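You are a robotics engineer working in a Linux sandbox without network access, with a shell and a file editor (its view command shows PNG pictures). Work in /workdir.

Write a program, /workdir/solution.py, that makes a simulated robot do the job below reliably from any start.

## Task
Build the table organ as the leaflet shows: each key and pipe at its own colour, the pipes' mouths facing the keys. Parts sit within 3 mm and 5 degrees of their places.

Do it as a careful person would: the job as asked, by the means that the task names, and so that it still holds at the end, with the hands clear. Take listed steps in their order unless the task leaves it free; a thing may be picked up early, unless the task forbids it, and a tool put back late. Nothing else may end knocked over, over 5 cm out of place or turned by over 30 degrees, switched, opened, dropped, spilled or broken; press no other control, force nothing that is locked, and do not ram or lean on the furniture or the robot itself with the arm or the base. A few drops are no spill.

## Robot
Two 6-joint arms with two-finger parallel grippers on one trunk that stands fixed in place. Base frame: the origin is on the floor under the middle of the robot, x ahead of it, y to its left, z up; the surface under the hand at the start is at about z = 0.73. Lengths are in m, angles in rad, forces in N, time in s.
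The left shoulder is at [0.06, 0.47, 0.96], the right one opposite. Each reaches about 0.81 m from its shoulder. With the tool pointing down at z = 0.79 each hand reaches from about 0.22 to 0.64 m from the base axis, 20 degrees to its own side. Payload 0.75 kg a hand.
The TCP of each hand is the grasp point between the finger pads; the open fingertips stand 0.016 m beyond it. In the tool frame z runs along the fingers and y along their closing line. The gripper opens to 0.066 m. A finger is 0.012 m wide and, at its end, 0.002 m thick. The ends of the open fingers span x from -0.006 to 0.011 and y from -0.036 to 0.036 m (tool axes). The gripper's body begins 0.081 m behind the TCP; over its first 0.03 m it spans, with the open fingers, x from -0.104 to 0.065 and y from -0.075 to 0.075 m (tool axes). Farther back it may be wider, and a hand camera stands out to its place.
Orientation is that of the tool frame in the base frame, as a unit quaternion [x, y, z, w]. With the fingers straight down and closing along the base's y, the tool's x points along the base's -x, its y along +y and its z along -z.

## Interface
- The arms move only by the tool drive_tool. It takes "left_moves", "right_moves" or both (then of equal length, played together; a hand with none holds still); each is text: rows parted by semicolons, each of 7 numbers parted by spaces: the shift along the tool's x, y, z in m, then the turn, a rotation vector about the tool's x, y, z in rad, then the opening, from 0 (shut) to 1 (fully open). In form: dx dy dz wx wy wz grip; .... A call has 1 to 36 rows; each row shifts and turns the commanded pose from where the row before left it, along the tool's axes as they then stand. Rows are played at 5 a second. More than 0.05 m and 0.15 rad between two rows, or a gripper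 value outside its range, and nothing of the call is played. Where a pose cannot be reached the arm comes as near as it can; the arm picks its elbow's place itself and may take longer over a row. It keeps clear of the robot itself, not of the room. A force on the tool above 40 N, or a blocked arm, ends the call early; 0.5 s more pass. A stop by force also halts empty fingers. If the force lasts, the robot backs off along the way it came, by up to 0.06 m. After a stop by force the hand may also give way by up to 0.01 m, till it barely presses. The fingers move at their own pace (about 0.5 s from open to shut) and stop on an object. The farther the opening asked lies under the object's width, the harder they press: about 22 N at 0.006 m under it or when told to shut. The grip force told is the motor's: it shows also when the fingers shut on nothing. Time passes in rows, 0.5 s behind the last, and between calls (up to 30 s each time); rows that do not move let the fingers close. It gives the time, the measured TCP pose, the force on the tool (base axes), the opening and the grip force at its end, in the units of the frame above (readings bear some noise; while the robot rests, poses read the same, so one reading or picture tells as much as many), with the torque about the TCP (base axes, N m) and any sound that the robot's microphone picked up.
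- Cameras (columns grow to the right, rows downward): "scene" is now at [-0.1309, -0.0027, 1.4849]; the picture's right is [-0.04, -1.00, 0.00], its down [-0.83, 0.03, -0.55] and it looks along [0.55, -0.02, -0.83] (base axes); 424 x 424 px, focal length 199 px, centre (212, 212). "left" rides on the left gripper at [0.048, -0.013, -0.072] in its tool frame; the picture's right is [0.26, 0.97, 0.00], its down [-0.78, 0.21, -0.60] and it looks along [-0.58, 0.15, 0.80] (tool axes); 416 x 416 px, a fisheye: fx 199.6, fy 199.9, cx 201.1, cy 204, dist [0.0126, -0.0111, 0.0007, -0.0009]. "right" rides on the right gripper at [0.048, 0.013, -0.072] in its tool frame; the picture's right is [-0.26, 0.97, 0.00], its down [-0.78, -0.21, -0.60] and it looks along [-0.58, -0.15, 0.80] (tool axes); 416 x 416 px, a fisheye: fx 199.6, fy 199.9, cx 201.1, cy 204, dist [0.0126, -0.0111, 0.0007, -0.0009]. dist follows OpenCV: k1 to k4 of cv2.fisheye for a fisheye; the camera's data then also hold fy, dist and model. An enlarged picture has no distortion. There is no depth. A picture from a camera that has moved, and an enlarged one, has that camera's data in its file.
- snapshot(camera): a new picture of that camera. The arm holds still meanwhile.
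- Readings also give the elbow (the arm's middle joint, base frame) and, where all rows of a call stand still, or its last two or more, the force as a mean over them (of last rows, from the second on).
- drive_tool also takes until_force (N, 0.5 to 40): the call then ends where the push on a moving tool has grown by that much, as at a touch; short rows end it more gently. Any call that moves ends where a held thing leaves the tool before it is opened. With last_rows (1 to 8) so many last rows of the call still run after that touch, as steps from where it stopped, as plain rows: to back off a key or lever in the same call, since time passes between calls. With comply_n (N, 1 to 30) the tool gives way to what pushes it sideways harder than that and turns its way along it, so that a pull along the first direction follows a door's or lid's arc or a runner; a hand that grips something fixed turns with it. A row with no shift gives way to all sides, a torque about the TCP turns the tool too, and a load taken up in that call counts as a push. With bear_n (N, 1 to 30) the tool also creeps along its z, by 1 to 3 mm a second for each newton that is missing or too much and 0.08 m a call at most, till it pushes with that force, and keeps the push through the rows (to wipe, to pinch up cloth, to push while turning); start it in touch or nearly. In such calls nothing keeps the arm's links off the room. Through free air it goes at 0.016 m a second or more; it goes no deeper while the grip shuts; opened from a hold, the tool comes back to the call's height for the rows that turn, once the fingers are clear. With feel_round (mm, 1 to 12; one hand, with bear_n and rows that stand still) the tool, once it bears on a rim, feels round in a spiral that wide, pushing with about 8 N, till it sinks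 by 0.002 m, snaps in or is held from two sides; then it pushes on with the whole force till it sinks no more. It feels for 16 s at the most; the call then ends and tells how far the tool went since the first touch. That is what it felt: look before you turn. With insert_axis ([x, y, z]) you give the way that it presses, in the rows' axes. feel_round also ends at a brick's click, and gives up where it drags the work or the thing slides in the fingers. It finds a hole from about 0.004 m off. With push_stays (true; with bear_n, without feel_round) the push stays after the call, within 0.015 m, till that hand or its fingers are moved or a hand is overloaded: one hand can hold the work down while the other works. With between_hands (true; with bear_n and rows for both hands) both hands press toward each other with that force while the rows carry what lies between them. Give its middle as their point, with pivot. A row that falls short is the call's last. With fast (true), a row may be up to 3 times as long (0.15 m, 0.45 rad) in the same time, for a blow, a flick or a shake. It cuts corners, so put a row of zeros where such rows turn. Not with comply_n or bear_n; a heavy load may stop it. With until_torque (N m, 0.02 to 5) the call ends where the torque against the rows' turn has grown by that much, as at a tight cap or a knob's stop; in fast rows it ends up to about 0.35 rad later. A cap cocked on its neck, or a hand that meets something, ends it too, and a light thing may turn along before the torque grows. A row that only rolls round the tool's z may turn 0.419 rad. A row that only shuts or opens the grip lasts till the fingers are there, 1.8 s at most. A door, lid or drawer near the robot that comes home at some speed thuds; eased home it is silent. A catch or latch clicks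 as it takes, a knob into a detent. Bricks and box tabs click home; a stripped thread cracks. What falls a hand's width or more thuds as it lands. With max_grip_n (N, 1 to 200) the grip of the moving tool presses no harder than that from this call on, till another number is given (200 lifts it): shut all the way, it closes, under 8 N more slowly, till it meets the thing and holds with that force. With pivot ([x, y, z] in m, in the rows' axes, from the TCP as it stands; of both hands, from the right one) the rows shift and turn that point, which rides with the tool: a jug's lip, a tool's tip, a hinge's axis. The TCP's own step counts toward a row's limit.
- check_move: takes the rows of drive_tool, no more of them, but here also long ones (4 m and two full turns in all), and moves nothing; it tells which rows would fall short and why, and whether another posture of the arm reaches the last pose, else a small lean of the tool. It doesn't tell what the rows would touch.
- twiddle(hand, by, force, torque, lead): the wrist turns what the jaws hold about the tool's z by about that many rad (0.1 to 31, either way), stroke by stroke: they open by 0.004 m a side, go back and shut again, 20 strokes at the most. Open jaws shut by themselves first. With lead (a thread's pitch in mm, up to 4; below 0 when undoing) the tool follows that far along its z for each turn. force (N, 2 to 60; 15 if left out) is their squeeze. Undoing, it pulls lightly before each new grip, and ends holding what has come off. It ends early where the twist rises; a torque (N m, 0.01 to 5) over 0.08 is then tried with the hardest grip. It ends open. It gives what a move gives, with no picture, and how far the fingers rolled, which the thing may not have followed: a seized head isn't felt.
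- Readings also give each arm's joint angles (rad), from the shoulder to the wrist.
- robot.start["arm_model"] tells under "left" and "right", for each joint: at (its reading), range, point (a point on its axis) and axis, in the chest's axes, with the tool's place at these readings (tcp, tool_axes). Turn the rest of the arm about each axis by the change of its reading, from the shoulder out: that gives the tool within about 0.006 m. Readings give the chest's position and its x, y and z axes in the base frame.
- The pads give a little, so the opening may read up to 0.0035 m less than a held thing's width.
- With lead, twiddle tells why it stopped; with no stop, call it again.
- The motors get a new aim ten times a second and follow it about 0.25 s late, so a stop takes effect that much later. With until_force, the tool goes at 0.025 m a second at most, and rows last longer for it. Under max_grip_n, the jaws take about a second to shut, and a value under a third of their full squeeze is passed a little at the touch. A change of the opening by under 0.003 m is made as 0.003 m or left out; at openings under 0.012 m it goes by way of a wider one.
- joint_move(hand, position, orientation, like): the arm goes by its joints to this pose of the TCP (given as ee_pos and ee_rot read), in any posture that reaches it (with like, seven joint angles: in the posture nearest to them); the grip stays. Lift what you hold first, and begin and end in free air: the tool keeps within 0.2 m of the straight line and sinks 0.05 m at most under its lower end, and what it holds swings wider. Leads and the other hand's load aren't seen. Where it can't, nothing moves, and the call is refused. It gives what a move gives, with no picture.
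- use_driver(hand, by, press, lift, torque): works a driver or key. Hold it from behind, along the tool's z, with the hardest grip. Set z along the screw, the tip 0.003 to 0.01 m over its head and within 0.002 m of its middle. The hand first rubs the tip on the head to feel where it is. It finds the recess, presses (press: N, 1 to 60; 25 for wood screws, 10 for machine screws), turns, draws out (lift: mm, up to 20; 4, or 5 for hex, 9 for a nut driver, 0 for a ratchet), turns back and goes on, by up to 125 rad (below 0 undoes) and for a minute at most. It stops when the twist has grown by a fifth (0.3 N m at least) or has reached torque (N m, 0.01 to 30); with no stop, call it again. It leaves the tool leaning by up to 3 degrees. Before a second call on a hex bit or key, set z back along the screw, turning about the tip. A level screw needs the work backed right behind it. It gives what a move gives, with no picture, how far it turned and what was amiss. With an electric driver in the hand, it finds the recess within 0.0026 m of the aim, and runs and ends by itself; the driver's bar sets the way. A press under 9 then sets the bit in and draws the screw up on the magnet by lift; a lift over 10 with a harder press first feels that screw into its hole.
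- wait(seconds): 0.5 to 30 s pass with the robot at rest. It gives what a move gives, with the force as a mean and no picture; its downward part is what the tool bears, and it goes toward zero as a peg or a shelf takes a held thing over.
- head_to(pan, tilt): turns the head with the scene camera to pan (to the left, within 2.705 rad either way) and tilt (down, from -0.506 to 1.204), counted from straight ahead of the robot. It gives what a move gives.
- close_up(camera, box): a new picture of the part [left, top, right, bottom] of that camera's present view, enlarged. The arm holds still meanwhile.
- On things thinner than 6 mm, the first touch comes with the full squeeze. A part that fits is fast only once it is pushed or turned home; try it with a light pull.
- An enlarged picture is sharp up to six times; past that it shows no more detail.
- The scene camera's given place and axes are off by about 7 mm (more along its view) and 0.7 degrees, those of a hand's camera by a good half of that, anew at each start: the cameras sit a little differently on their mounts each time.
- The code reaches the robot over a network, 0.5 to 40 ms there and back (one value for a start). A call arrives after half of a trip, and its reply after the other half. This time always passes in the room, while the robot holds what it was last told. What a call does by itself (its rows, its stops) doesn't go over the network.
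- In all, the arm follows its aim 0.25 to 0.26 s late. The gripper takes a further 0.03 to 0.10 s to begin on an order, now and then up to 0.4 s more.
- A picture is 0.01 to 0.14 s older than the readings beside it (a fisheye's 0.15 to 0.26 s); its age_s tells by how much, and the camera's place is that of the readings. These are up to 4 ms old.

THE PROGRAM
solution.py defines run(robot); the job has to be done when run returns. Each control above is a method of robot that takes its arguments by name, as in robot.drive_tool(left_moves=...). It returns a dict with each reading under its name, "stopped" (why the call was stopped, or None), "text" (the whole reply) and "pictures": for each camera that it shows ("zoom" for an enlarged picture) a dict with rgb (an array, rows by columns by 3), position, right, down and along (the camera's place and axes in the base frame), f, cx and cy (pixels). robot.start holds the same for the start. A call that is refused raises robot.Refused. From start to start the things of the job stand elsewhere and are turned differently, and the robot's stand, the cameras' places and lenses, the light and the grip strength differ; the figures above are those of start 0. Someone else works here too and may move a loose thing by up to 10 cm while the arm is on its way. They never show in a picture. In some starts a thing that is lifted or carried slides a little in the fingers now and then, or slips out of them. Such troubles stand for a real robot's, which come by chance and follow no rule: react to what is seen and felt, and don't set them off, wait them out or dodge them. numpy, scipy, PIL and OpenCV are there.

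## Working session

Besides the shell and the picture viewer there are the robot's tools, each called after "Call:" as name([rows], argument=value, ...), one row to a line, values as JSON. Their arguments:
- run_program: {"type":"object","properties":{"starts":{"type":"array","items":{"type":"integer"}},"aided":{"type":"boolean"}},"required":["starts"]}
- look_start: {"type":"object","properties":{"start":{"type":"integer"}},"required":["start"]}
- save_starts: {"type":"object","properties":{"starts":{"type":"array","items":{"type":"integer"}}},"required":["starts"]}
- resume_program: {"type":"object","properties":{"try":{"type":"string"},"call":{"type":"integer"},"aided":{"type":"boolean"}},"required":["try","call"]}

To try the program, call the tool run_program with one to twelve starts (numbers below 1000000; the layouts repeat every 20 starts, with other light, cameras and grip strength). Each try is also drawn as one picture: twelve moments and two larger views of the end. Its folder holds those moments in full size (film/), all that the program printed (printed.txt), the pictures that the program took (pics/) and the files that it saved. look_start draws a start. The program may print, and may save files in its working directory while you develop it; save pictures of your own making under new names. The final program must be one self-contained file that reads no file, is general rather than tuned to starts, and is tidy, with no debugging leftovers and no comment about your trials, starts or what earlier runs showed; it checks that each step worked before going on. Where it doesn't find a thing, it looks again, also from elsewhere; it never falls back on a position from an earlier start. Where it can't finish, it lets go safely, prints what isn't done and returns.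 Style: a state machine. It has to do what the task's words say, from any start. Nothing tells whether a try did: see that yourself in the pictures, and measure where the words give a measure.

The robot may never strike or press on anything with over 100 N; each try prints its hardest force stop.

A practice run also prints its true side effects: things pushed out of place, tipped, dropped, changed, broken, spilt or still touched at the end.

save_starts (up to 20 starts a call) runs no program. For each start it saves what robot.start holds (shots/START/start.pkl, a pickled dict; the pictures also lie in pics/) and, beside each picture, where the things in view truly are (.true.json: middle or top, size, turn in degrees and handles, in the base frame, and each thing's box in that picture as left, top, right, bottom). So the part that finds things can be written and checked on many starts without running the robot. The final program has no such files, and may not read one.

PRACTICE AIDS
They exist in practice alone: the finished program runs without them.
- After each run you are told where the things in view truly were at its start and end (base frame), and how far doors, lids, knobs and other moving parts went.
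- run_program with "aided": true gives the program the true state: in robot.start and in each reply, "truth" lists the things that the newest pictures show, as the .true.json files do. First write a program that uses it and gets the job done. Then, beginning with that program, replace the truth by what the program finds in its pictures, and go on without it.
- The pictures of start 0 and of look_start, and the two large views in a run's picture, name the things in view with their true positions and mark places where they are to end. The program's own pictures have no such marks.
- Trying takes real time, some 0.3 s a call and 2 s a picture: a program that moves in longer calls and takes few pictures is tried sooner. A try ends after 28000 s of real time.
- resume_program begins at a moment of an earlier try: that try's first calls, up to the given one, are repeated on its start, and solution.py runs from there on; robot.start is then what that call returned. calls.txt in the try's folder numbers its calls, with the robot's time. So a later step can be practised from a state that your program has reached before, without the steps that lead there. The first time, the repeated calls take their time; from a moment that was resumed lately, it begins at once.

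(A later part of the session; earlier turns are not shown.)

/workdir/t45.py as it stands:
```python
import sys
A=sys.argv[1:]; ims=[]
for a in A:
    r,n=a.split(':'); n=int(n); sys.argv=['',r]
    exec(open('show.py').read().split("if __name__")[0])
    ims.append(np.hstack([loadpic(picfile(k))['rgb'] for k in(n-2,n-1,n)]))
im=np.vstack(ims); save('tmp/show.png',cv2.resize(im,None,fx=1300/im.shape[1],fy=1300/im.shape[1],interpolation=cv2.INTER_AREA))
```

View /workdir/tmp/show.png

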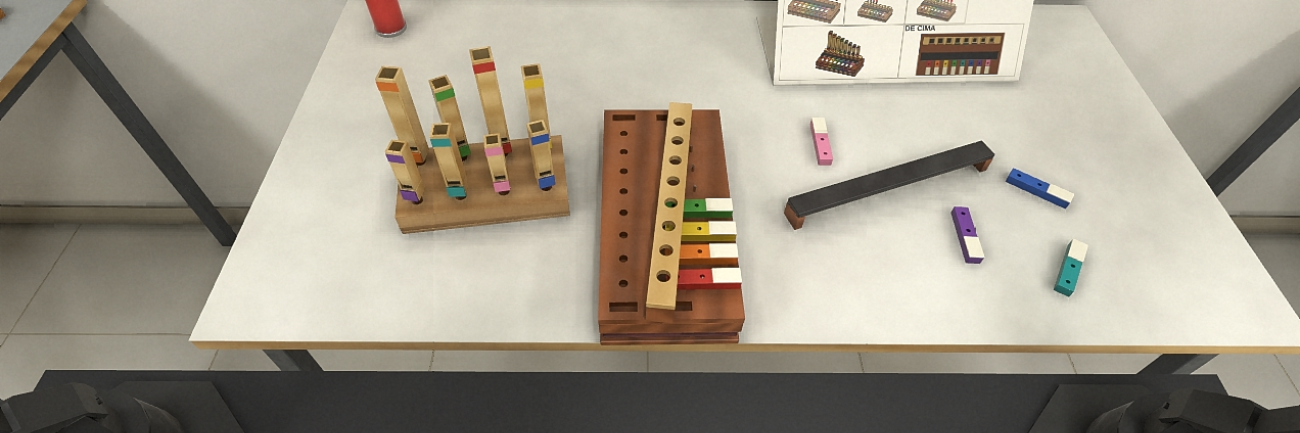

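```bash
cd /workdir && cat parts/30_vision.py
```

```text
# ---------------------------------------------------------------- seeing

TONE = np.array([[1, -0.5, 1 / 3], [-1, -0.5, 1 / 3], [0, 1, 1 / 3]], np.float32)
BRIGHTEST = 247
ROBOT_BLACK = {"scene": 0.26, "left": 0.195, "right": 0.195}


def tone(rgb):
    """Two log colour ratios and the log brightness of white-balanced colours."""
    r, g, b = np.moveaxis(np.log(np.asarray(rgb, np.float32) + 0.03), -1, 0)
    return np.stack([r - g, b - (r + g) / 2, (r + g + b) / 3], -1)


PAINT_COLOUR = np.array([p[0] for p in PAINTS.values()], np.float32) / 100
PAINT_TONE = tone(PAINT_COLOUR)
PAINT_RANGE = np.array([p[1] for p in PAINTS.values()], np.float32)


def uncut(tones, paint, ceiling):
    """Tones as they would be if they were of a paint, and the camera didn't cut its colours off at a ceiling."""
    logs, own = tones @ np.linalg.inv(TONE), np.log(PAINT_COLOUR[paint] + 0.03)
    cut = logs > np.log(np.add(ceiling, 0.03))
    shade = np.where(cut, 0, logs - own).min(-1, keepdims=True)
    return np.where(cut, np.maximum(logs, own + shade), logs) @ TONE


def likeness(tones, paint, ceiling, palest=0.6, gloom=0.0):
    """How well tones agree with a paint (0 to 1). Shade, more of it in gloom, and some paleness are forgiven."""
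    u, v, light = np.moveaxis(uncut(tones, paint, ceiling) if min(ceiling) < 0.9 else tones, -1, 0)
    u0, v0, light0 = np.moveaxis(PAINT_TONE[paint], -1, 0)
    du, dv, shade, glare = np.moveaxis(PAINT_RANGE[paint], -1, 0)
    strength = np.clip((u * u0 + v * v0) / (u0 * u0 + v0 * v0 + 1e-6), palest, 1)
    bright = np.maximum(light - light0, 0) / glare + np.maximum(light0 - gloom - light, 0) / shade
    return np.exp(-0.5 * (((u - strength * u0) / du) ** 2 + ((v - strength * v0) / dv) ** 2 + bright ** 2))


@cache
def paint_table(ceiling):
    """For each colour, in steps of 1/32 of white, the paint that it is most like, or -1."""
    colours = np.moveaxis(np.indices((40, 40, 40)), 0, -1) / 32 + 1 / 64
    scores = np.array([likeness(tone(colours), p, ceiling, palest=0.85) for p in range(PAINT["hole"])])
    scores[:PAINT["ivory"], (colours > ceiling).all(-1)] = 0
    return np.where(scores.max(0) > 0.15, scores.argmax(0), -1).astype(np.int8)


def colour_between(pixels, low, high):
    """The middling colour of the pixels whose brightness lies between two percentiles."""
    light = pixels.sum(1)
    low, high = np.percentile(light, [low, high])
    return np.median(pixels[(light >= low) & (light <= high)], 0)


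def white_of(rgb, black):
    """The colour of the lit table and walls in a picture. Where they are too bright for it, the robot's black tells."""
    p = np.asarray(rgb)[::3, ::3].astype(float)
    middle = p[np.hypot(*np.indices(p.shape[:2]) - len(p) / 2) < 0.45 * len(p)]
    lit = p[p.sum(2) > 0.5 * np.percentile(p.sum(2), 95)]
    hue = lit / lit.sum(1, keepdims=True)
    white = colour_between(lit[np.abs(hue - np.median(hue, 0)).max(1) < 0.025], 55, 90)
    return np.maximum(white, colour_between(middle, 5, 15) / black) if white.min() > BRIGHTEST else white


class View:
    """A white-balanced picture with its lens, and the camera's pose T with its spread cov."""

    def __init__(self, picture, white):
        self.picture = picture
        self.image = cv2.GaussianBlur((np.asarray(picture["rgb"]) / white).astype(np.float32), (0, 0), 0.6)
        self.tones, self.ceiling = tone(self.image), tuple(BRIGHTEST / white)
        self.labels = paint_table(self.ceiling)[tuple(np.moveaxis(np.minimum(self.image * 32, 39).astype(int), -1, 0))]
        self.focal = np.array([picture["f"], picture.get("fy", picture["f"])], float)
        self.centre = np.array([picture["cx"], picture["cy"]], float) - PIXEL_ORIGIN
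        self.dist = picture.get("dist")
        self.from_afar = self.dist is None
        axes = np.array([picture["right"], picture["down"], picture["along"]]).T
        self.T = self.read = pose(Rotation.from_matrix(axes).as_matrix(), picture["position"])
        self.cov = spread(8, 0.7)

    def project(self, c):
        if self.dist is None:
            return self.centre + self.focal * c[..., :2] / np.maximum(c[..., 2:], 1e-4)
        r = np.hypot(c[..., 0], c[..., 1]) + 1e-12
        t = np.minimum(np.arctan2(r, c[..., 2]), 1.7)
        t2, k = t * t, self.dist
        scale = t * (1 + t2 * (k[0] + t2 * (k[1] + t2 * (k[2] + t2 * k[3])))) / r
        return self.centre + self.focal * c[..., :2] * scale[..., None]

    def on_level(self, uv, z):
        """Where the rays of pixels meet the level z."""
        ray = (np.asarray(uv) - self.centre) / self.focal
        if self.dist is not None:
            angle = np.minimum(np.linalg.norm(ray, axis=-1, keepdims=True) + 1e-9, 1.4)
            ray = ray * np.tan(angle) / angle
        ray = ray @ self.T[:3, :2].T + self.T[:3, 2]
        return self.T[:3, 3] + ray * (z - self.T[2, 3]) / np.minimum(ray[..., 2:], -0.02)

    def clear_of(self, boxes, mask):
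        """The part of a mask that is in the picture and that boxes (in the base frame) don't take up."""
        uv = np.argwhere(mask)[:, ::-1]
        uv = uv[self.covers(uv, 0)]
        points, boxes = apply(inv(self.T), self.on_level(uv, TABLE)), boxes.moved(inv(self.T))
        for k in np.flatnonzero(boxes.distances(np.zeros(3)) > LENS_ROOM):
            free = ~boxes.only([k]).hide(points)
            uv, points = uv[free], points[free]
        mask = np.zeros(mask.shape, np.uint8)
        mask[uv[:, 1], uv[:, 0]] = 1
        return mask

    def blobs(self, paint, ignore, gap):
        """The pixels of each patch of a paint. Patches that are nearer to each other than gap count as one."""
        mask = cv2.morphologyEx(self.clear_of(ignore, self.labels == PAINT[paint]), cv2.MORPH_OPEN, np.ones((3, 3)))
        _, index, stats, _ = cv2.connectedComponentsWithStats(cv2.dilate(mask, np.ones((gap, gap))))
        index *= mask
        patches = [np.argwhere(index[y:y + h, x:x + w] == k)[:, ::-1] + (x, y) for k, (x, y, w, h, _) in enumerate(stats) if k]
        return [pixels for pixels in patches if len(pixels) >= 12]

    def shows(self, paint, point, radius):
        """Whether there is some of a paint within a radius of a point in the base frame."""
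        c = apply(inv(self.T), point)
        (u, v), r = self.project(c).astype(int), int(self.focal[0] * radius / np.linalg.norm(c)) + 1
        return c[2] > 0 and (self.labels[max(v - r, 0):max(v + r, 0), max(u - r, 0):max(u + r, 0)] == PAINT[paint]).sum() >= 10

    def covers(self, uv, border=4):
        h, w = self.image.shape[:2]
        ok = (uv[..., 0] > border) & (uv[..., 0] < w - border) & (uv[..., 1] > border) & (uv[..., 1] < h - border)
        if self.dist is not None:
            ray = (uv - self.centre) / self.focal
            angle = np.linalg.norm(ray, axis=-1)
            ahead_of_hand = 0.8 * np.cos(angle) - 0.6 * ray[..., 1] * np.sinc(angle / np.pi)
            ok &= (angle < FISHEYE_RIM) & (ahead_of_hand > 0.075)
        return ok

    def sample(self, layer, uv):
        """Interpolated values of a layer at pixels uv (rows by columns by 2)."""
        return cv2.remap(layer, np.ascontiguousarray(uv, np.float32), None, cv2.INTER_LINEAR,
                         borderMode=cv2.BORDER_REPLICATE)


class Outline:
    """The edge points of a shape that a camera sees when the shape is at T in its frame.

    The points of one edge err alike, so those of a long edge weigh less.
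    """

    def __init__(self, view, shape, T, cover, spacing=3.0):
        eye = inv(T)[:3, 3] - shape.points
        eye /= np.linalg.norm(eye, axis=1, keepdims=True)
        facing = np.einsum("nsk,nk->ns", shape.normals, eye)
        c = apply(T, shape.points)
        uv = view.project(c)
        along = view.project(c + 1e-4 * shape.tangents @ T[:3, :3].T) - uv
        pixels = np.linalg.norm(along, axis=1) / 1e-4 * EDGE_STEP
        every = np.maximum(1, np.round(spacing / np.maximum(pixels, 1e-3)))
        keep = (facing.max(1) > 0.15) & view.covers(uv) & (shape.ranks % every == 0) & (c[:, 2] > 0.01)
        keep = np.flatnonzero(keep & ~(shape.smooth & (facing.min(1) > 0.08)))
        outside = shape.points[keep] + 0.4 * MM * (shape.normals[keep].sum(1) + eye[keep])
        keep = keep[~(shape.boxes.moved(T) + cover).hide(apply(T, outside))]
        main = (facing[keep, 1] > facing[keep, 0]).astype(int)
        self.index = keep
        edge = np.cumsum(shape.ranks == 0)[keep]
        self.weight = 1 / (1 + np.bincount(edge)[edge] * spacing / EDGE_RUN) / EDGE_NOISE ** 2
        self.points, self.uv = shape.points[keep], uv[keep]
        self.gloom, self.ceiling = np.interp(np.linalg.norm(c[keep], axis=1), *HAND_SHADOW), view.ceiling
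        self.inner = shape.paints[keep, main]
        self.outer = np.where(facing[keep, 1 - main] > 0.08, shape.paints[keep, 1 - main], -1)
        self.grazing = np.abs(facing[keep, 1 - main] - 0.07) < 0.06
        normal = along[keep, ::-1] * [1, -1]
        normal /= np.linalg.norm(normal, axis=1, keepdims=True) + 1e-12
        into = view.project(c[keep] + 1e-4 * shape.inward[keep, main] @ T[:3, :3].T) - self.uv
        self.normal = normal * -np.sign((normal * into).sum(1))[:, None]

    def agreement(self, inner, outer):
        """How much the tones on the two sides (points along the last axis but one) look like the edge."""
        known = self.outer >= 0
        step = inner - outer
        size = (step ** 2).sum(-1)
        expected = PAINT_TONE[self.inner] - PAINT_TONE[self.outer]
        right_way = ~known | (self.inner == self.outer) | ((step * expected).sum(-1) > 0)
        beyond = np.where(known, likeness(outer, self.outer, self.ceiling, gloom=self.gloom),
                          1 - 0.7 * likeness(outer, self.inner, self.ceiling))
        return np.sqrt(likeness(inner, self.inner, self.ceiling, gloom=self.gloom) * beyond) * right_way * size / (size + 0.02)


class Fit:
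    """A shape's pose in a camera's frame, with the information and support that the picture gives.

    share is the part of the outline that was found, least_share that of the edges which tell of its worst direction.
    """

    def __init__(self, T, info, prior, stiffness, found, seen, least_share=0.0):
        self.T, self.info, self.cov, self.found = T, info, np.linalg.inv(info + stiffness), found
        away = to_twist(inv(prior) @ T)
        self.share, self.surprise = found / max(seen, 1), away @ stiffness @ away
        self.score, self.least_share = found * self.share, least_share


def rough_score(view, shape, T, cover):
    """How much of a shape's outline at T has the right paint just inside it and another outside."""
    line = Outline(view, shape, T, cover, spacing=4.0)
    if len(line.points) < 8:
        return 0.0
    limit = np.array(view.labels.shape[::-1]) - 1
    inner, outer = (view.labels[tuple(np.clip(line.uv + s * line.normal, 0, limit).round().astype(int).T[::-1])] for s in (-3, 5))
    return np.mean((inner == line.inner) * np.where((outer != line.inner) | (line.outer == line.inner), 1.0, 0.4))


def search(view, shape, T, cov, cover, rng):
    """The pose within the spread cov around T whose edges agree best with the picture's colours."""
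    root = np.linalg.cholesky(cov + 1e-14 * np.eye(6))
    best, scale = np.zeros((1, 6)), 1.25
    for count, reach in ((1500, 4.0), (500, 3.0), (400, 2.5), (300, 2.0), (200, 2.0)):
        line = Outline(view, shape, T @ from_twist(root @ best[0]), cover, spacing=6.0)
        if len(line.points) < 8:
            break
        trials = best[rng.integers(len(best), size=count)] + scale * rng.standard_normal((count, 6))
        trials[:len(best)] = best
        xi = trials @ root.T
        turns = T[:3, :3] @ Rotation.from_rotvec(xi[:, 3:]).as_matrix()
        uv = view.project(line.points @ turns.transpose(0, 2, 1) + apply(T, xi[:, :3])[:, None])
        inner, outer = (view.sample(view.tones, uv + s * reach * line.normal) for s in (-1, 1))
        useful = line.inner != line.outer
        score = (line.agreement(inner, outer) * view.covers(uv, 0)) @ useful / max(useful.sum(), 1)
        best = trials[np.argsort(0.002 * (trials ** 2).sum(1) - score)[:12]]
        scale *= 0.42
    return T @ from_twist(root @ best[0])


def edge_offsets(view, line, reach):
    """For each outline point: how far along its normal the picture's edge is, how sure that is, and whether shade or glare veils it."""
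    steps = np.arange(-np.ceil(reach) - 2.5, np.ceil(reach) + 2.51, 0.5)
    uv = line.uv + steps[:, None, None] * line.normal
    side = line.normal[:, ::-1] * [1, -1]
    profile = sum(view.sample(view.image, uv + s * side) for s in (-1, 0, 1)) / 3
    tones = tone(profile)
    slope = np.linalg.norm(profile[6:-2] - profile[2:-6], axis=-1)
    before, here, after = slope[:-2], slope[1:-1], slope[2:]
    peak = (here >= before) & (here > after) & (here > 0.02)
    offset = steps[5:-5, None] + 0.25 * (before - after) / np.minimum(before - 2 * here + after, -1e-9)
    quality = line.agreement(tones[1:-9], tones[9:-1]) * peak
    pick = (quality * np.exp(-np.minimum(offset / reach, 9) ** 2)).argmax(0)
    n, middle = np.arange(len(pick)), len(steps) // 2
    shaded = (likeness(tones[middle - 4], BLACK, view.ceiling) > 0.4) & (line.inner != BLACK)
    glaring = (profile[middle - 4:middle + 5] > view.ceiling).all((0, 2)) & (1.25 * PAINT_COLOUR[line.inner] > view.ceiling).all(1)
    return offset[pick, n], quality[pick, n], shaded | glaring


def edge_jacobian(view, line, T):
    """How far each outline point moves along its normal for a small twist of the shape."""
    c = apply(T, line.points)
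    uv = view.project(c)
    pull = np.stack([((view.project(c + 1e-6 * a) - uv) * line.normal).sum(1) for a in T[:3, :3].T], 1) / 1e-6
    return np.hstack([pull, np.cross(line.points, pull)])


def refine(view, shape, T, prior, cov, cover, reaches=(4.0, 2.5, 1.5, 1.2)):
    """Draws a shape's outline onto the picture's edges, held to the pose prior by the spread cov."""
    stiffness = np.linalg.inv(cov + 1e-14 * np.eye(6))
    fit = Fit(T, np.zeros((6, 6)), prior, stiffness, 0, 0)
    for reach in reaches:
        line = Outline(view, shape, T, cover)
        if len(line.points) < 8:
            break
        offset, quality, veiled = edge_offsets(view, line, reach)
        J = edge_jacobian(view, line, T)
        weight = np.clip(2 * quality - 0.2, 0, 1) * np.where(line.grazing, 0.2, 1) * line.weight
        offset = np.where(weight > 0, offset, 0)
        away, xi = to_twist(inv(prior) @ T), np.zeros(6)
        for width in np.geomspace(reach, max(0.3 * reach, 0.45), 5):
            w = weight / (1 + ((offset - J @ xi) / width) ** 2) ** 2
            info = J.T @ (J * w[:, None])
            xi = np.linalg.solve(info + stiffness, J.T @ (w * offset) - stiffness @ away)
        T = T @ from_twist(xi)
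        counts = (line.inner != line.outer) & ~veiled
        agree = (quality > 0.2) & (np.abs(offset - J @ xi) < 1 / min(1, *view.ceiling))
        shown, due = (stiffness + J.T @ (J * (line.weight * which)[:, None]) for which in (agree & counts, counts))
        least_share = np.linalg.eigvals(np.linalg.solve(due, shown)).real.min()
        fit = Fit(T, info, prior, stiffness, int((agree & counts).sum()), int(counts.sum()), least_share)
    return fit


def locate(view, shape, T, cov, cover, tries=2):
    """Finds a shape that is expected at T (camera frame) within the spread cov."""
    fits = [refine(view, shape, T, T, cov, cover)]
    rng = np.random.default_rng(0)
    for _ in range(tries):
        if max(f.share for f in fits) > 0.88:
            break
        fits.append(refine(view, shape, search(view, shape, T, cov, cover, rng), T, cov, cover))
    return max(fits, key=lambda f: f.score * np.exp(-f.surprise / 80))


def slid(view, shape, fit, cov, cover):
    """A long, even shape still fits fairly well after it has been moved along itself. Tries it all along that line."""
    T = max((fit.T @ shift(x) for x in np.arange(-0.12, 0.121, 0.003)), key=lambda T: rough_score(view, shape, T, cover))
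    other = refine(view, shape, T, T, cov, cover)
    return other if other.share > fit.share + 0.05 and other.found > fit.found else fit
```

```bash
cd /workdir && ls runs/044_start1129/pics | awk -F'[_.]' '{print $1"_"$2}' | uniq | head -120 | tr '\n' ' '; echo; grep -n "" runs/044_start1129/full.txt | sed -n 1,400p | grep -n -i -E "rack" | cut -c1-170 | head -40
```

```text
000_left 000_right 000_scene 003_scene 011_zoom 012_zoom 013_zoom 014_zoom 023_left 029_left 038_left 044_left 057_right 063_right 072_right 081_right 089_zoom 090_zoom 091_zoom 092_zoom 093_zoom 094_zoom 095_zoom 1000_left 1003_left 1008_left 1017_zoom 1018_left 1022_zoom 1023_left 1026_zoom 1027_left 1032_zoom 1033_left 1036_zoom 1037_left 1040_zoom 1041_left 1045_left 1046_zoom 1047_zoom 1048_zoom 1055_left 1058_left 105_right 1061_left 1065_left 1072_zoom 1073_left 1077_zoom 1078_left 1081_zoom 1082_left 1087_left 1088_zoom 1089_zoom 1090_zoom 1097_left 109_right 1101_left 1105_left 1109_left 1120_zoom 1121_left 1125_zoom 1126_left 1130_zoom 1131_left 1134_zoom 1135_left 1139_left 113_right 1147_zoom 1148_zoom 1149_zoom 1150_zoom 1158_left 1162_left 1166_left 116_right 1170_left 1182_left 1191_right 1194_right 1197_right 1202_right 1211_right 1219_left 121_zoom 1223_left 1227_left 122_right 1232_left 1246_zoom 1247_left 1251_zoom 1252_left 1256_zoom 1257_left 1260_zoom 1261_left 1265_left 1266_zoom 1267_zoom 1268_zoom 1274_left 1278_left 1282_left 1286_left 1294_left 1302_right 1305_right 1309_right 1314_right 1323_right 1331_left 1335_left 1338_left 1343_left 1354_zoom 
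18:18:aside [120] pipe rack right tip[ 0.  0. 28.] z[ 0.  0. -1.] x[1. 0. 0.] q[0.8 0.7 1.5 0.  1.  2.4] gap16 cost0.00
73:73:  found 371 pipe rack [422. -40. 794.] [174.  -0.   0.] 0.99 [0.]
173:173:[782 800s] pipe rack: left tip[ 0.  0. 31.] z[-0.5  0.  -0.9] x[-0.9  0.   0.5] q[ 1.1  0.8  1.1 -0.5  1.  -1.8] gap16 cost0.09
180:180:   onchest 824 pipe rack [-0.6  0.2 -0.2  0.  -0.1 -0. ] 0.99/418 0.99/418 
189:189:   onchest 831 pipe rack [-0.3  0.2  0.2 -0.  -0.  -0. ] 1.00/275 0.99/277 
```

```bash
cd /workdir && python t45.py 44.1129:158 44.1129:185 44.1129:188 && sed -n 310,375p runs/044_start1129/calls.txt | cut -c1-150
```

```text
310 401.0 s snapshot
311 402.9 s drive_tool
312 404.9 s drive_tool
313 405.9 s wait
314 405.9 s snapshot
315 406.0 s close_up
316 406.0 s close_up
317 406.0 s close_up
318 409.0 s joint_move
319 410.2 s joint_move
320 411.2 s joint_move
321 412.1 s drive_tool
322 413.1 s wait
323 413.1 s snapshot
324 414.0 s joint_move
325 414.7 s joint_move
326 415.7 s wait
327 415.7 s snapshot
328 416.5 s joint_move
329 417.2 s joint_move
330 418.2 s wait
331 418.3 s snapshot
332 419.4 s drive_tool
333 421.5 s drive_tool
334 422.5 s wait
335 422.5 s snapshot
336 423.9 s joint_move
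337 425.2 s joint_move
338 426.6 s joint_move
339 427.6 s wait
340 427.6 s close_up
341 427.6 s snapshot
342 429.2 s joint_move
343 429.9 s joint_move
344 430.9 s wait
345 430.9 s close_up
346 431.0 s snapshot
347 432.5 s joint_move
348 433.2 s joint_move
349 434.2 s wait
350 434.2 s close_up
351 434.3 s snapshot
352 437.3 s drive_tool
353 438.4 s wait
354 438.4 s close_up
355 438.4 s snapshot
356 441.5 s drive_tool
357 443.4 s drive_tool
358 444.4 s wait
359 444.4 s snapshot
360 446.4 s joint_move
361 447.6 s joint_move
362 448.9 s joint_move
363 450.2 s joint_move
364 451.2 s wait
365 451.2 s close_up
366 454.0 s close_up
367 454.0 s close_up
368 454.0 s close_up
369 456.4 s close_up
370 456.4 s close_up
371 456.5 s close_up
372 468.3 s close_up
373 468.3 s close_up
374 468.3 s close_up
375 471.3 s joint_move
```

View /workdir/tmp/show.png

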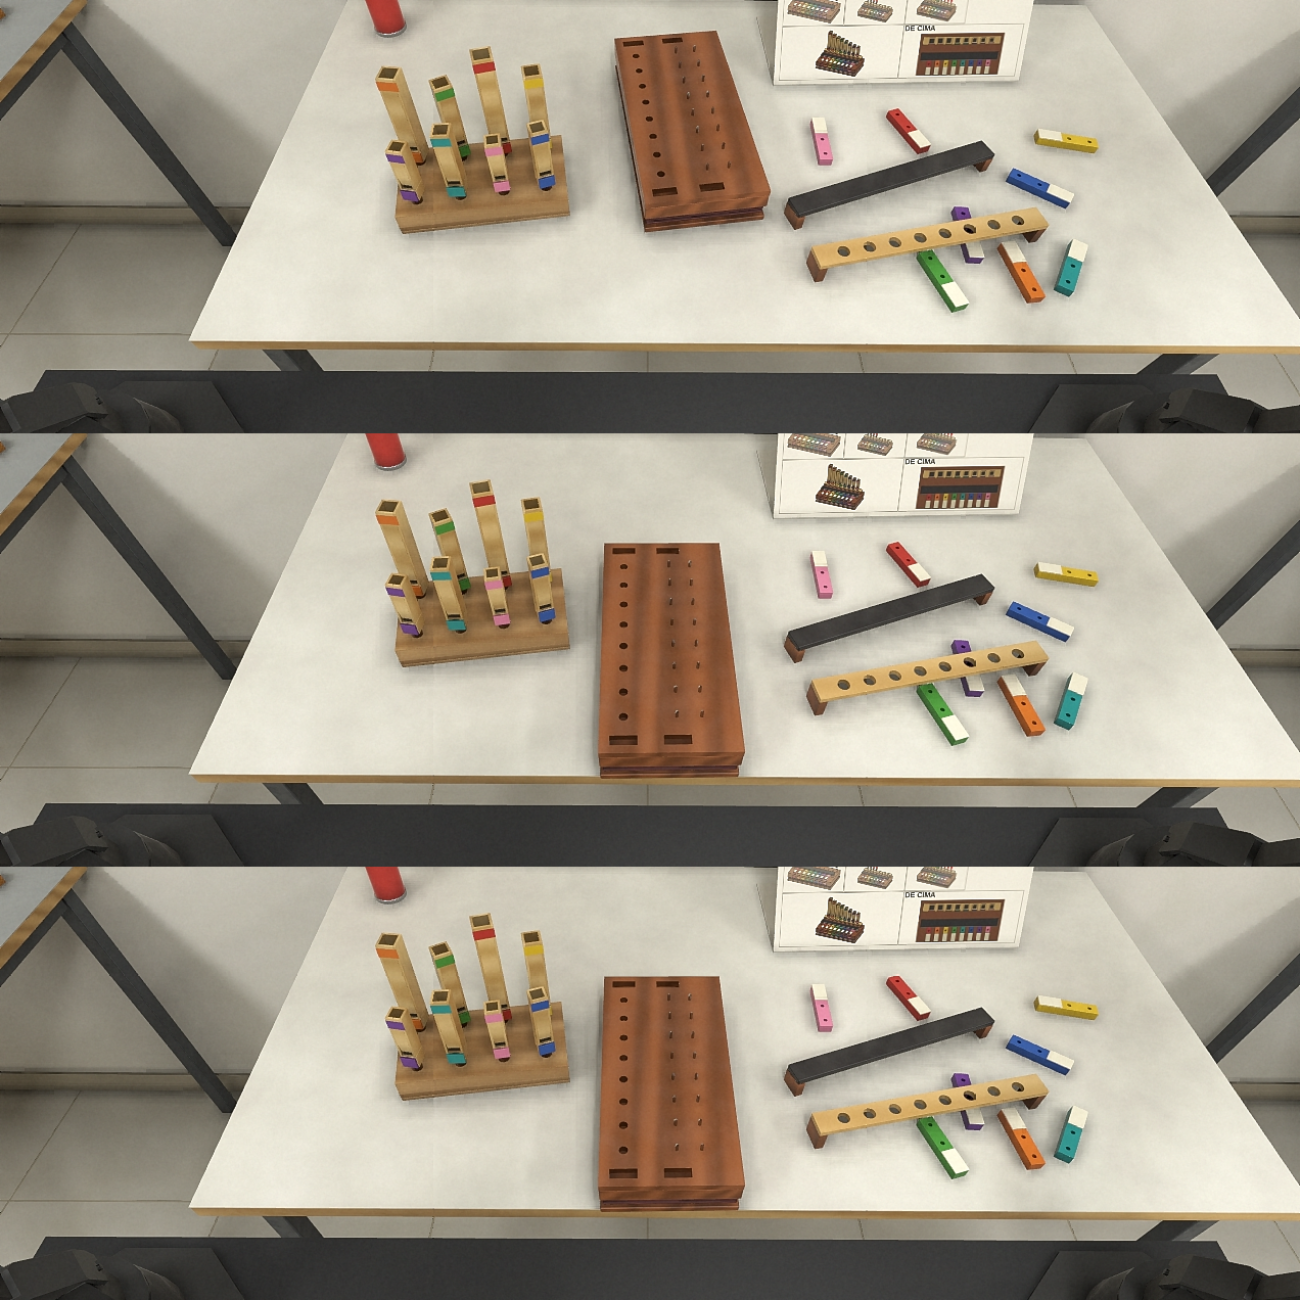

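```bash
cd /workdir && python show.py 44.1129 327,331,335,341,346,351 3; cat parts/60_planning.py
```

```text
# ---------------------------------------------------------------- planning

STAND_OFFS = (0.05, 0.08)
HOVER = 0.022
PICK_GAPS = (0.016, 0.011, 0.007)
RELEASE_GAPS = (0.014, 0.009, 0.005)
SWAP_GAP = 0.014
SWAP_COST = 1.1
BODIES_APART = 0.15
DETOUR_COST = 3.0
NO_WAY = (np.inf, None, [])
KEEP_BONUS = 0.5
UPWARD_EXITS = [(0, 0, 0.05), (-0.04, 0, 0.17)]
SIDEWAYS_EXITS = [(0.08, 0, 0.03), (-0.08, 0, 0.03), (0, 0.08, 0.03), (0, -0.08, 0.03)]
LEAST_OUTREACH = 0.09
PARKING = (0.25, 0.62, 1.12)
BEARABLE, EASY = 2.2, 1.25
PULLS = np.arange(0.02, 0.25, 0.02)
PULL_SPARE = 0.03
WALL_GAP = 0.007
MOST_DROP = 0.008
CHEST_GYRATION = 0.15


def strain(q):
    """How awkward a posture is: a stretched elbow, a straight wrist, a joint near its limit."""
    tight = np.maximum(0, np.maximum(q - HIGHEST, LOWEST - q) + 0.2)
    return 5 * max(0, 0.95 - q[2]) ** 2 + 12 * max(0, 0.55 - abs(q[4])) ** 2 + 8 * (tight ** 2).sum()


def posture_for(side, poses, slack=0.0):
    """The least strained joint angles for a row of nearby poses, with their strain; or None."""
    best = None
    rows = [postures(side, poses[0])]
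    if not any(allowed(q, slack * RESERVE) for q in rows[0]):
        return None
    rows += [postures(side, T) for T in poses[1:]]
    for qs in zip(*rows):
        if all(allowed(q, slack * RESERVE) and abs(q[4]) > 0.25 - 0.1 * slack and np.abs(q - qs[0]).max() < 0.8 + slack / 2
               and outreach(q) > LEAST_OUTREACH for q in qs):
            cost = max(strain(q) for q in qs)
            if best is None or cost < best[0]:
                best = cost, qs
    return best


def backed(T, distance):
    return T @ shift(z=-distance)


class Hold:
    """An arm's grasp of a part that is at the pose T. Postures: at the part, backed off from it, and raised with it."""

    def __init__(self, arm, grasp, T, qs=(), gap=SWAP_GAP, stand_off=STAND_OFFS[0], cost=0.0):
        self.arm, self.grasp, self.T, self.qs = arm, grasp, T, qs
        self.gap, self.stand_off, self.cost = gap, stand_off, cost


def holds(arms, grasps, T, obstacles, gaps, lift, slack=0.0):
    """The ways in which the arms can hold a part at T, come and go, and raise it by lift. slack is the share of the margins given up."""
    found, keep = [], 1 - slack
    for grasp in grasps:
        tool = T @ grasp.T
        able = [arm for arm in arms if any(allowed(q, slack * RESERVE) for q in postures(arm.side, tool))]
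        fingers = finger_points(grasp.width + gaps[0])
        stand_off = able and next((d for d in STAND_OFFS if obstacles.clearance(apply(backed(tool, d), fingers), 0.01) > 0.007 * keep), 0)
        if not stand_off:
            continue
        leeways = [obstacles.clearance(apply(tool, finger_track(grasp.width + gap, stand_off)), min(gap / 2, 0.005)) for gap in gaps]
        widest = int(np.argmax(leeways))
        for arm in able if leeways[widest] > (0.4 - 2 * slack) * MM else ():
            best = posture_for(arm.side, [tool, backed(tool, stand_off), raised(tool, lift)], slack)
            room = best and min(arm_room(arm.side, q, HAND_POINTS, obstacles, 0.025) for q in best[1])
            if best and room > 0.006 * keep:
                tightness = (1 - room / 0.025) ** 2 + 2 * (1 - leeways[widest] / 0.005) ** 2 + 0.1 * widest + 10 * (stand_off - STAND_OFFS[0])
                found.append(Hold(arm, grasp, T, best[1], gaps[widest], stand_off, best[0] + tightness + grasp.cost / 2))
    return sorted(found, key=lambda h: h.cost)


def careful(found, pipes):
    """Holds, the best first. A pipe that the fingers brush stays leaning, so it costs much to come near one."""
    for hold in found:
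        fingers = np.vstack([finger_points(hold.grasp.width + gap) for gap in (0, hold.gap)])
        hold.cost += 16 * (1 - max(0, pipes.clearance(apply(hold.T @ hold.grasp.T, fingers), 0.0075)) / 0.0075) ** 2
    return sorted(found, key=lambda h: h.cost)


def room_between(given, taken):
    """The clearance of two hands on one part, also as each of them comes or goes."""
    relative = inv(given.T) @ taken.T
    closed = HAND_BODY.grown(0.012) + finger_boxes(given.width + SWAP_GAP)
    points = np.vstack([finger_points(taken.width + SWAP_GAP), HAND_POINTS])
    return min(closed.clearance(apply(T, points), 0.03) for T in (relative, backed(relative, 0.03), shift(z=0.03) @ relative))


def can_meet(given, taken):
    return np.linalg.norm(given.body - taken.body) > BODIES_APART and room_between(given, taken) > 0.014


def built(parts, chest_T):
    """The solids of parts in their places."""
    return sum((part.shape.boxes.moved(chest_T @ part.homes[0]) for part in parts), Boxes())


def lift_for(part):
    return 0.055 if part.kind == "pipe" else 0.045


def trailed(T, handle, step):
    """The pose of the chest at T after a point of it has been drawn by step over the table."""
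    for _ in range(8):
        lever = T[:3, :3] @ handle
        turn = np.cross(lever, step / 8)[2] / (lever @ lever + CHEST_GYRATION ** 2)
        T = shift(*step / 8) @ T @ flat(*handle, turn) @ shift(*-handle)
    return T


class Planner:
    """Chooses grasps, hand-overs and paths."""

    def __init__(self, scene):
        self.scene = scene
        self.rng = np.random.default_rng(1)
        self.lenses = {side: View(scene.robot.start["pictures"][side], scene.white[side]) for side in SIDES}

    def still(self, *but):
        return self.scene.obstacles(*self.scene.arms, *but)

    def pipes(self, *but):
        return sum((p.boxes() for p in self.scene.parts if p.kind == "pipe" and p not in but), Boxes())

    def picks(self, part, *but, T=None, slack=0.0):
        T = part.T if T is None else T
        grasps = part.grasps + (part.spare if tilt_of(T) > 30 * DEG else [])
        return careful(holds(self.scene.arms, grasps, T, self.still(part, *but), PICK_GAPS, lift_for(part), slack), self.pipes(part, *but))

    def touches(self, pipe):
        """The ways to hold a pipe where it stands, with no need to lift it."""
        return careful(holds(self.scene.arms, pipe.grasps, pipe.T, self.still(pipe), PICK_GAPS, 0.0, slack=0.5), self.pipes(pipe))

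    def lying_in(self, room, *but):
        """The loose parts that reach into some boxes."""
        return [p for p in self.scene.loose()[1:-1] if p not in but and p.T is not None and room.clearance(apply(p.T, p.surface)) < 0.015]

    def places(self, part, arms, grasps, slack=0.0, more_pipes=Boxes()):
        obstacles = self.still(part) + more_pipes
        found = [hold for home in part.homes for hold in
                 holds(arms, grasps, self.scene.chest.T @ home, obstacles, RELEASE_GAPS, part.depth + HOVER, slack)]
        for hold in found:
            hold.cost += np.log1p((self.blur(part, hold) / MM) ** 2)
        return careful(found, self.pipes(part) + more_pipes)

    def first_pipe(self, pipes):
        """Which of some pipes to set in first: the first of the order that is easiest as a whole."""
        scene = self.scene

        @cache
        def effort(pipe, before):
            near = scene.by_distance(pipe.T[:3, 3])[0]
            places = self.places(pipe, scene.arms, pipe.square, more_pipes=built(before, scene.chest.T))
            neighbours = sum(apart(p.homes[0], pipe.homes[0])[0] < 0.04 for p in scene.parts if p in before or p.seat is not None)
            return min((hold.cost + SWAP_COST * (hold.arm is not near) for hold in places), default=100) + 1.5 * (neighbours > 1)

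        return min(permutations(pipes), key=lambda order: sum(effort(p, frozenset(order[:k])) ** 2 for k, p in enumerate(order)))[0]

    def blur(self, part, hold):
        """How badly the hand's camera can tell where the held part's feet are on the chest."""
        side, chest = hold.arm.side, self.scene.chest
        tool = inv(CAMERA_MOUNTS[side])
        held = tool @ inv(hold.grasp.T)
        base = held @ inv(raised(hold.T, part.depth)) @ chest.T
        fingers = finger_boxes(hold.grasp.width).moved(tool)
        cov = 0
        for shape, T, prior, cover in ((part.shape, held, carried(IN_HAND, inv(hold.grasp.T)), fingers),
                                       (self.scene.shape_of(chest), base, carried(HAND_ERROR, base), fingers + part.shape.boxes.moved(held))):
            line = Outline(self.lenses[side], shape, T, cover, spacing=9.0)
            J = edge_jacobian(self.lenses[side], line, T) * np.sqrt(line.weight * (line.inner != line.outer))[:, None]
            cov += carried(np.linalg.inv(J.T @ J + np.linalg.inv(prior)), inv(T) @ held)
        return max(np.sqrt(np.trace(carried(cov, shift(*foot))[:2, :2])) for foot in part.feet)

    def swap(self, part, giver, given, taker, taken):
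        """Where two arms can hold a part at once with these grasps: the giver's and the taker's Hold, or None."""
        if not can_meet(given, taken):
            return None
        middle = (given.T[:3, 3] + taken.T[:3, 3]) / 2
        inward = [np.array([0.3, 0.8 * SIDES[arm.side], -0.5]) for arm in (giver, taker)]
        facing = Rotation.align_vectors(inward + [X], [given.T[:3, 2], taken.T[:3, 2], given.T[:3, 0]], (1, 1, 0.01))[0]
        obstacles, found = self.still(part), []
        for _ in range(60):
            R = (Rotation.from_rotvec(self.rng.normal(0, (0.3, 0.7, 0.3))) * facing).as_matrix()
            T = pose(R, self.rng.uniform((0.32, -0.12, 0.93), (0.45, 0.12, 1.12)) - R @ middle)
            both = [posture_for(arm.side, [T @ g.T, backed(T @ g.T, 0.06)]) for arm, g in ((giver, given), (taker, taken))]
            if None not in both:
                found.append((both[0][0] + both[1][0] + 3 * (apply(T, middle)[2] - 0.93), T, both[0][1], both[1][1]))
        for cost, T, mine, theirs in sorted(found, key=lambda f: f[0])[:12]:
            limbs = arm_boxes(giver.side, mine[0], given.width).only(slice(-2, None)) + HAND_BODY.grown(-0.005).moved(T @ given.T)
            if (obstacles.clearance(apply(T, part.surface)) > 0.035
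                    and all(arm_room(giver.side, q, HAND_POINTS, obstacles, 0.04) > 0.035 for q in mine)
                    and all(arm_room(taker.side, q, HAND_POINTS, obstacles + limbs, 0.04) > 0.035 for q in theirs)):
                cost += 1 - room_between(given, taken) / 0.03 + taken.cost / 2
                return Hold(giver, given, T, mine, cost=cost / 2), Hold(taker, taken, T, theirs)
        return None

    def swap_toward(self, part, starts, ends):
        """The cheapest way from a start to an end on the other arm: its cost, the start and the hand-over; or None."""
        pairs = [(a.cost + b.cost, a, b) for a in starts for b in ends if a.arm is not b.arm]
        best = None
        for cost, a, b in sorted(pairs, key=lambda pair: pair[0]):
            if best and cost + SWAP_COST > best[0] - 0.5:
                break
            meeting = self.swap(part, a.arm, a.grasp, b.arm, b.grasp)
            if meeting and (best is None or cost + SWAP_COST + meeting[0].cost < best[0]):
                best = cost + SWAP_COST + meeting[0].cost, a, meeting
        return best

    def round_trip(self, part, start, ends):
        """Like swap_toward, by way of the other hand, for the ends on the same arm as the start."""
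        arm, helper = start.arm, self.scene.other(start.arm)
        ends, grasps = [end for end in ends if end.arm is arm][:12], part.square + (part.spare if part.kind == "pipe" else [])
        vias = [Hold(helper, grasp, part.T, cost=grasp.cost / 4) for grasp in grasps if not grasp.leans and can_meet(start.grasp, grasp)]
        for _ in range(4):
            back = self.swap_toward(part, vias, ends)
            if not back:
                break
            meeting = self.swap(part, arm, start.grasp, helper, back[1].grasp)
            if meeting:
                return start.cost + back[0] + meeting[0].cost + SWAP_COST, start, meeting
            vias.remove(back[1])
        return None

    def cheapest(self, part, starts, ends, best):
        """The cost, the start and the first hand-over of a way to one of the ends that beats the best one so far; else that one."""
        if ends and best[0] > starts[0].cost + ends[0].cost + SWAP_COST:
            best = min(best, self.swap_toward(part, starts, ends) or NO_WAY, key=lambda way: way[0])
        if ends and best[0] > starts[0].cost + ends[0].cost + 2 * SWAP_COST + 1:
            best = min(best, self.round_trip(part, starts[0], ends) or NO_WAY, key=lambda way: way[0])
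        return best

    def best_start(self, part, picks, places):
        """The square pick from which a part gets to one of the places most easily, or None."""
        square = [pick for pick in picks if not pick.grasp.leans]
        direct = [(a.cost + b.cost, a, [b]) for a in square for b in places if a.arm is b.arm and a.grasp is b.grasp]
        return self.cheapest(part, square, places, min(direct + [NO_WAY], key=lambda way: way[0]))[1] if square else None

    def first_hold(self, part, picks):
        """How to pick a part up. If no good grasp leads to its place, it is taken as it comes, to be laid down anew."""
        places = self.places(part, self.scene.arms, part.square)
        if not places:
            raise Trouble(f"no hand can reach the place of the {part.name}")
        easiest = next((pick for pick in picks if not pick.grasp.leans), None)
        if not easiest or easiest.cost > picks[0].cost + 2 * SWAP_COST:
            return picks[0]
        start = self.best_start(part, picks, places)
        return start if start and start.cost < easiest.cost + DETOUR_COST else easiest

    def next_holds(self, arm):
        """For a held part: its Hold at its place, or the two Holds of a hand-over (perhaps the first of two), or none."""
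        part = arm.part
        now = Hold(arm, Grasp(arm.grasp, arm.width, arm.planned.cost), part.T)
        direct = [(hold.cost - KEEP_BONUS, now, [hold]) for hold in self.places(part, [arm], [now.grasp], slack=0.5)]
        best = (direct + [NO_WAY])[0]
        return (best if best[0] < SWAP_COST else self.cheapest(part, [now], self.places(part, self.scene.arms, part.square), best))[2]

    def free_spots(self, arm, part, grasp, keep_clear):
        """Holds that set a part down between level fingers, as near to a way of resting and to the table as the grasp allows."""
        obstacles, fingers = self.still(part) + keep_clear, apply(grasp.T, finger_points(grasp.width + PICK_GAPS[0]))
        others, eye = obstacles.only(slice(1, None)), inv(self.scene.head.T)
        cover, line = self.scene.solids(part, *self.scene.arms).moved(eye), part.squared(grasp.T)[:3, 1]
        ways = [(part.falls, lean) for lean in (0, 25, 50)] if part.kind == "pipe" else [(part.rests, 0), (part.falls, 0)]
        for rests, lean in ways:
            found = []
            for _ in range(8000):
                if len(found) == 40:
                    break
                yaw, spin = self.rng.uniform(-np.pi, np.pi, 2)
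                R = Rz(yaw) @ Rx(lean * DEG) @ Rz(spin) @ rests[self.rng.integers(len(rests))].T[:3, :3]
                low, high = part.extent(pose(R))
                lowest = np.clip((fingers @ R[2]).min() - 0.002, low[2] - MOST_DROP, low[2])
                T = pose(R, (*self.rng.uniform(*self.scene.table - (low[:2], high[:2])), TABLE - lowest))
                points = apply(T, part.surface)
                if abs(R[2] @ line) < 0.3 and others.clearance(points) > 0.015 and cover.hide(apply(eye, points)).mean() < 0.1:
                    found += holds([arm], [grasp], T, obstacles, PICK_GAPS[:1], lift_for(part))
            if found:
                return sorted(found, key=lambda h: h.cost + apart(h.T, part.T)[0] - 30 * others.clearance(apply(h.T, part.surface)))
        return []

    def resting_place(self, arm, keep_clear):
        """A Hold that sets the held part down, if possible where it leaves room for others and can be taken on; or None."""
        part = arm.part
        spots = self.free_spots(arm, part, Grasp(arm.grasp, arm.width), keep_clear)
        if not spots:
            return None
        for other in self.lying_in(keep_clear):
            wanted = [apply(spot.T, other.surface) for pick in self.picks(other, part)[:2]
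                      for spot in self.free_spots(pick.arm, other, pick.grasp.square, keep_clear)]
            left = [sum(part.shape.boxes.moved(spot.T).clearance(points) > 0.02 for points in wanted) for spot in spots]
            spots = [spot for spot, count in zip(spots, left) if count >= max(left) / 2]
        places = self.places(part, self.scene.arms, part.square)
        hopeful = (spot for spot in spots[:20] if places and self.best_start(part, self.picks(part, T=spot.T), places))
        return next(hopeful, spots[0])

    def aside_hold(self, part, keep_clear):
        """How to pick a part up so that it can be set down elsewhere."""
        picks = self.picks(part)
        options = [(pick.cost + spot.cost + 10 * tilt_of(spot.T), pick)
                   for arm in self.scene.arms for pick in [p for p in picks if p.arm is arm][:3]
                   for spot in self.free_spots(arm, part, pick.grasp.square, keep_clear)[:1]]
        if not options:
            raise Trouble(f"the {part.name} can't be moved out of the way")
        return min(options, key=lambda option: option[0])[1]

    def within_reach(self, chest_T, effort):
        """Whether, with the chest at chest_T, no part still to come costs more than effort. Worked out by taking the organ apart."""
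        scene, rest = self.scene, list(self.scene.parts)
        fixed = self.still(scene.chest, *rest) + scene.chest.shape.boxes.moved(chest_T)

        def easy(part):
            others = [p for p in rest if p is not part]
            around = fixed + built(others, chest_T) + self.pipes(*rest)
            pipes = built([p for p in others if p.kind == "pipe"], chest_T)
            return any(hold.cost < effort for home in part.homes for grasp in part.square for hold in
                       careful(holds(scene.arms, [grasp], chest_T @ home, around, RELEASE_GAPS, part.depth + HOVER), pipes))

        while rest:
            last = next((p for p in rest[::-1] if p.step == rest[-1].step and (p.seat is not None or easy(p))), None)
            if not last:
                return False
            rest.remove(last)
        return True

    def wall_holds(self, arms, grasps, T):
        sunk = self.scene.chest.shape.boxes.moved(raised(T, -0.012))
        return holds(arms, grasps, T, self.still(*self.scene.loose()[:-1]) + sunk, (WALL_GAP,), 0.0)

    def pulls(self, distance, starts):
        """The best ways to draw the chest nearer by a distance and a little more: the cost, both Holds and its pose at that distance."""
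        chest, options = self.scene.chest, []
        fixed, rim = self.still(chest, *self.scene.parts), chest.surface[np.abs(chest.surface[:, 2] + 0.02) < 0.015]
        for start, swing in product(starts, (0, -20, 20)):
            handle, line = apply(start.grasp.T, FINGERTIP), Rz(swing * DEG) @ -X
            goal = trailed(chest.T, handle, (distance + PULL_SPARE) * line)
            points = apply(goal, rim)
            if points[:, 0].min() > DECK_SHADOW and fixed.clearance(points) > 0.012:
                options += [(start.cost + end.cost + abs(swing) / 40, start, end, trailed(chest.T, handle, distance * line))
                            for end in self.wall_holds([start.arm], [start.grasp], goal) if np.abs(end.qs[0] - start.qs[0]).max() < 1.3]
        return sorted(options, key=lambda option: option[0])[:12]

    def pull(self):
        """The chest's Holds at both ends of a pull, or None if none is needed.

        It is the shortest pull that makes all places bearable, else the one that brings them nearest.
        If they are bearable already, it is a short pull that makes them easy.
        """
        chest, nearest = self.scene.chest, []
        if self.within_reach(chest.T, EASY):
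            return None
        bearable, starts = self.within_reach(chest.T, BEARABLE), self.wall_holds(self.scene.arms, wall_grasps(), chest.T)
        for distance in PULLS[:3] if bearable else PULLS:
            for cost, start, end, T in self.pulls(distance, starts):
                if self.within_reach(T, EASY if bearable else BEARABLE):
                    return start, end
                nearest.append((apply(T, chest.surface)[:, 0].max() + 0.02 * cost + 0.1 * distance, start, end))
        return min(nearest, key=lambda way: way[0])[1:] if nearest and not bearable else None

    def route(self, arm, goal, widening=0.12):
        """Joint angles by which an arm and its load get to goal with a berth that widens away from both ends."""
        obstacles, points, start = self.scene.obstacles(arm, arm.part), arm.points(), arm.q
        ends = [(q, arm_room(arm.side, q, points, obstacles, 0.04)) for q in (start, goal)]
        least_outreach = min(LEAST_OUTREACH, outreach(start)) - 0.01
        lever = np.linalg.norm(points + HAND * Z, axis=1).max()
        sweep = np.array([0.4 + lever, 0.4 + lever, FOREARM + lever, lever, lever, np.linalg.norm(points[:, :2], axis=1).max()])

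        def length(path):
            return (np.abs(np.diff(path, axis=0)) @ sweep).sum()

        def spare(q):
            needed = min(0.03, *(min(room, 0.6 * room) + widening * length([q, end]) - 1e-4 for end, room in ends))
            return min(arm_room(arm.side, q, points, obstacles, 0.055) - needed, outreach(q) - least_outreach)

        def free(a, b):
            if any(spare(a + t * (b - a)) < 0 for t in (1, 0.5, 0.25, 0.75)):
                return False
            t = 0.0
            while t < 1 and (room := spare(a + t * (b - a))) >= 0:
                t += (room + 0.008) / (length([a, b]) + 1e-6)
            return t >= 1

        def exits(q):
            T, chest = tool_at(arm.side, q), self.scene.chest.T
            steps = UPWARD_EXITS + [Rz(0 if chest is None else yaw_of(chest)) @ step for step in SIDEWAYS_EXITS]
            poses = [backed(T, 0.07), raised(backed(T, 0.05), 0.08)] + [shift(*step) @ T for step in steps]
            vias = [v for P in poses for v in postures(arm.side, P) if allowed(v, RESERVE / 2) and np.abs(v - q).max() < 1.2]
            return [[]] + [[v] for v in vias if abs(v[4]) > STRAIGHT_WRIST and free(q, v)]

        if ends[1][1] < -0.004:
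            raise Trouble(f"something is where the {arm.side} arm is to go")
        if free(start, goal):
            return [goal]
        outs, ins = [[start] + e for e in exits(start)], [e + [goal] for e in exits(goal)]
        for a, b in sorted(((a, b) for a in outs for b in ins), key=lambda p: length(p[0] + p[1])):
            if free(a[-1], b[0]):
                return a[1:] + b
        for attempt in range(150):
            via = start + self.rng.uniform(0.1, 0.9, 6) * (goal - start) + self.rng.normal(0, 0.15 + attempt / 200, 6)
            via = partway(start, np.clip(via - (0, 0.3, 0, 0, 0, 0), LOWEST + (0, 0, 0.5, 0, 0, 0), HIGHEST), 1)
            a = next((a for a in outs[::-1] if free(a[-1], via)), None)
            b = a and next((b for b in ins[::-1] if free(via, b[0])), None)
            if b:
                return a[1:] + [via] + b
        if widening > 0.01:
            return self.route(arm, goal, widening / 4)
        raise Trouble(f"the {arm.side} arm finds no free way")

    def viewpoint(self, arm, target, tilt, distance, roll=0, swing=0):
        """A free posture from which a hand's camera sees a point beside the fingers, or None."""
        heading = np.arctan2(*(target - shoulder_of(arm.side))[1::-1]) + swing * DEG
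        obstacles = self.scene.obstacles(arm)
        for more_tilt, farther in ((0, 0), (12, 0), (0, 0.05), (12, 0.05), (24, 0.05), (12, 0.11), (24, 0.11), (36, 0.11)):
            R = Rz(heading) @ Ry(-(tilt + more_tilt) * DEG) @ DOWN @ Rz(roll * DEG)
            eye = target - (distance + farther) * R @ (-0.3, 0, 0.95)
            best = posture_for(arm.side, [pose(R, eye - R @ arm.mount[:3, 3])])
            if best and arm_room(arm.side, best[1][0], arm.points(), obstacles, 0.05) > 0.045:
                return best[1][0]
        return None

    def lookout(self, part):
        """The arm and the posture from which a hand's camera best faces a part's front, wherever that may be; or None."""
        solids, options = self.scene.solids(part, *self.scene.arms), []
        for arm, tilt, swing in product(self.scene.arms, (-55, 10, 35, 55), (0, -45, 45, -90, 90)):
            q = self.viewpoint(arm, apply(part.T, part.surface.mean(0)), tilt, 0.2, swing=swing)
            if q is not None:
                eye = inv(tool_at(arm.side, q) @ arm.mount)
                facing = max(part.front.facing(eye @ T, solids.moved(eye)).mean() for T in part.likely_poses())
                options.append((min(facing, 0.7) - 0.1 * strain(q), arm, q))
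        return max(options, key=lambda option: option[0])[1:] if options else None

    def calibration_postures(self, arm):
        """Postures from which a hand's camera sees much of the chest, each unlike the ones before it."""
        chest, view, found = self.scene.chest, copy(self.lenses[arm.side]), []
        for x, tilt, roll, swing in product((-0.09, 0, 0.09), (10, 35), (0, 75, 150, -80), (-30, 0, 30)):
            q = self.viewpoint(arm, apply(chest.T, x * X), tilt, 0.19, roll, swing)
            if q is not None:
                view.T = tool_at(arm.side, q) @ arm.mount
                found.append((q, self.scene.showing(view, chest) * np.exp(-2 * strain(q))))
        chosen = []
        while found and len(chosen) < 8:
            novelty = [min((np.linalg.norm((q - c) * (2, 2, 2, 1, 1.5, 0.35)) for c in chosen), default=1) for q, _ in found]
            chosen.append(found.pop(np.argmax(np.multiply(novelty, [worth for _, worth in found])))[0])
        return chosen
```

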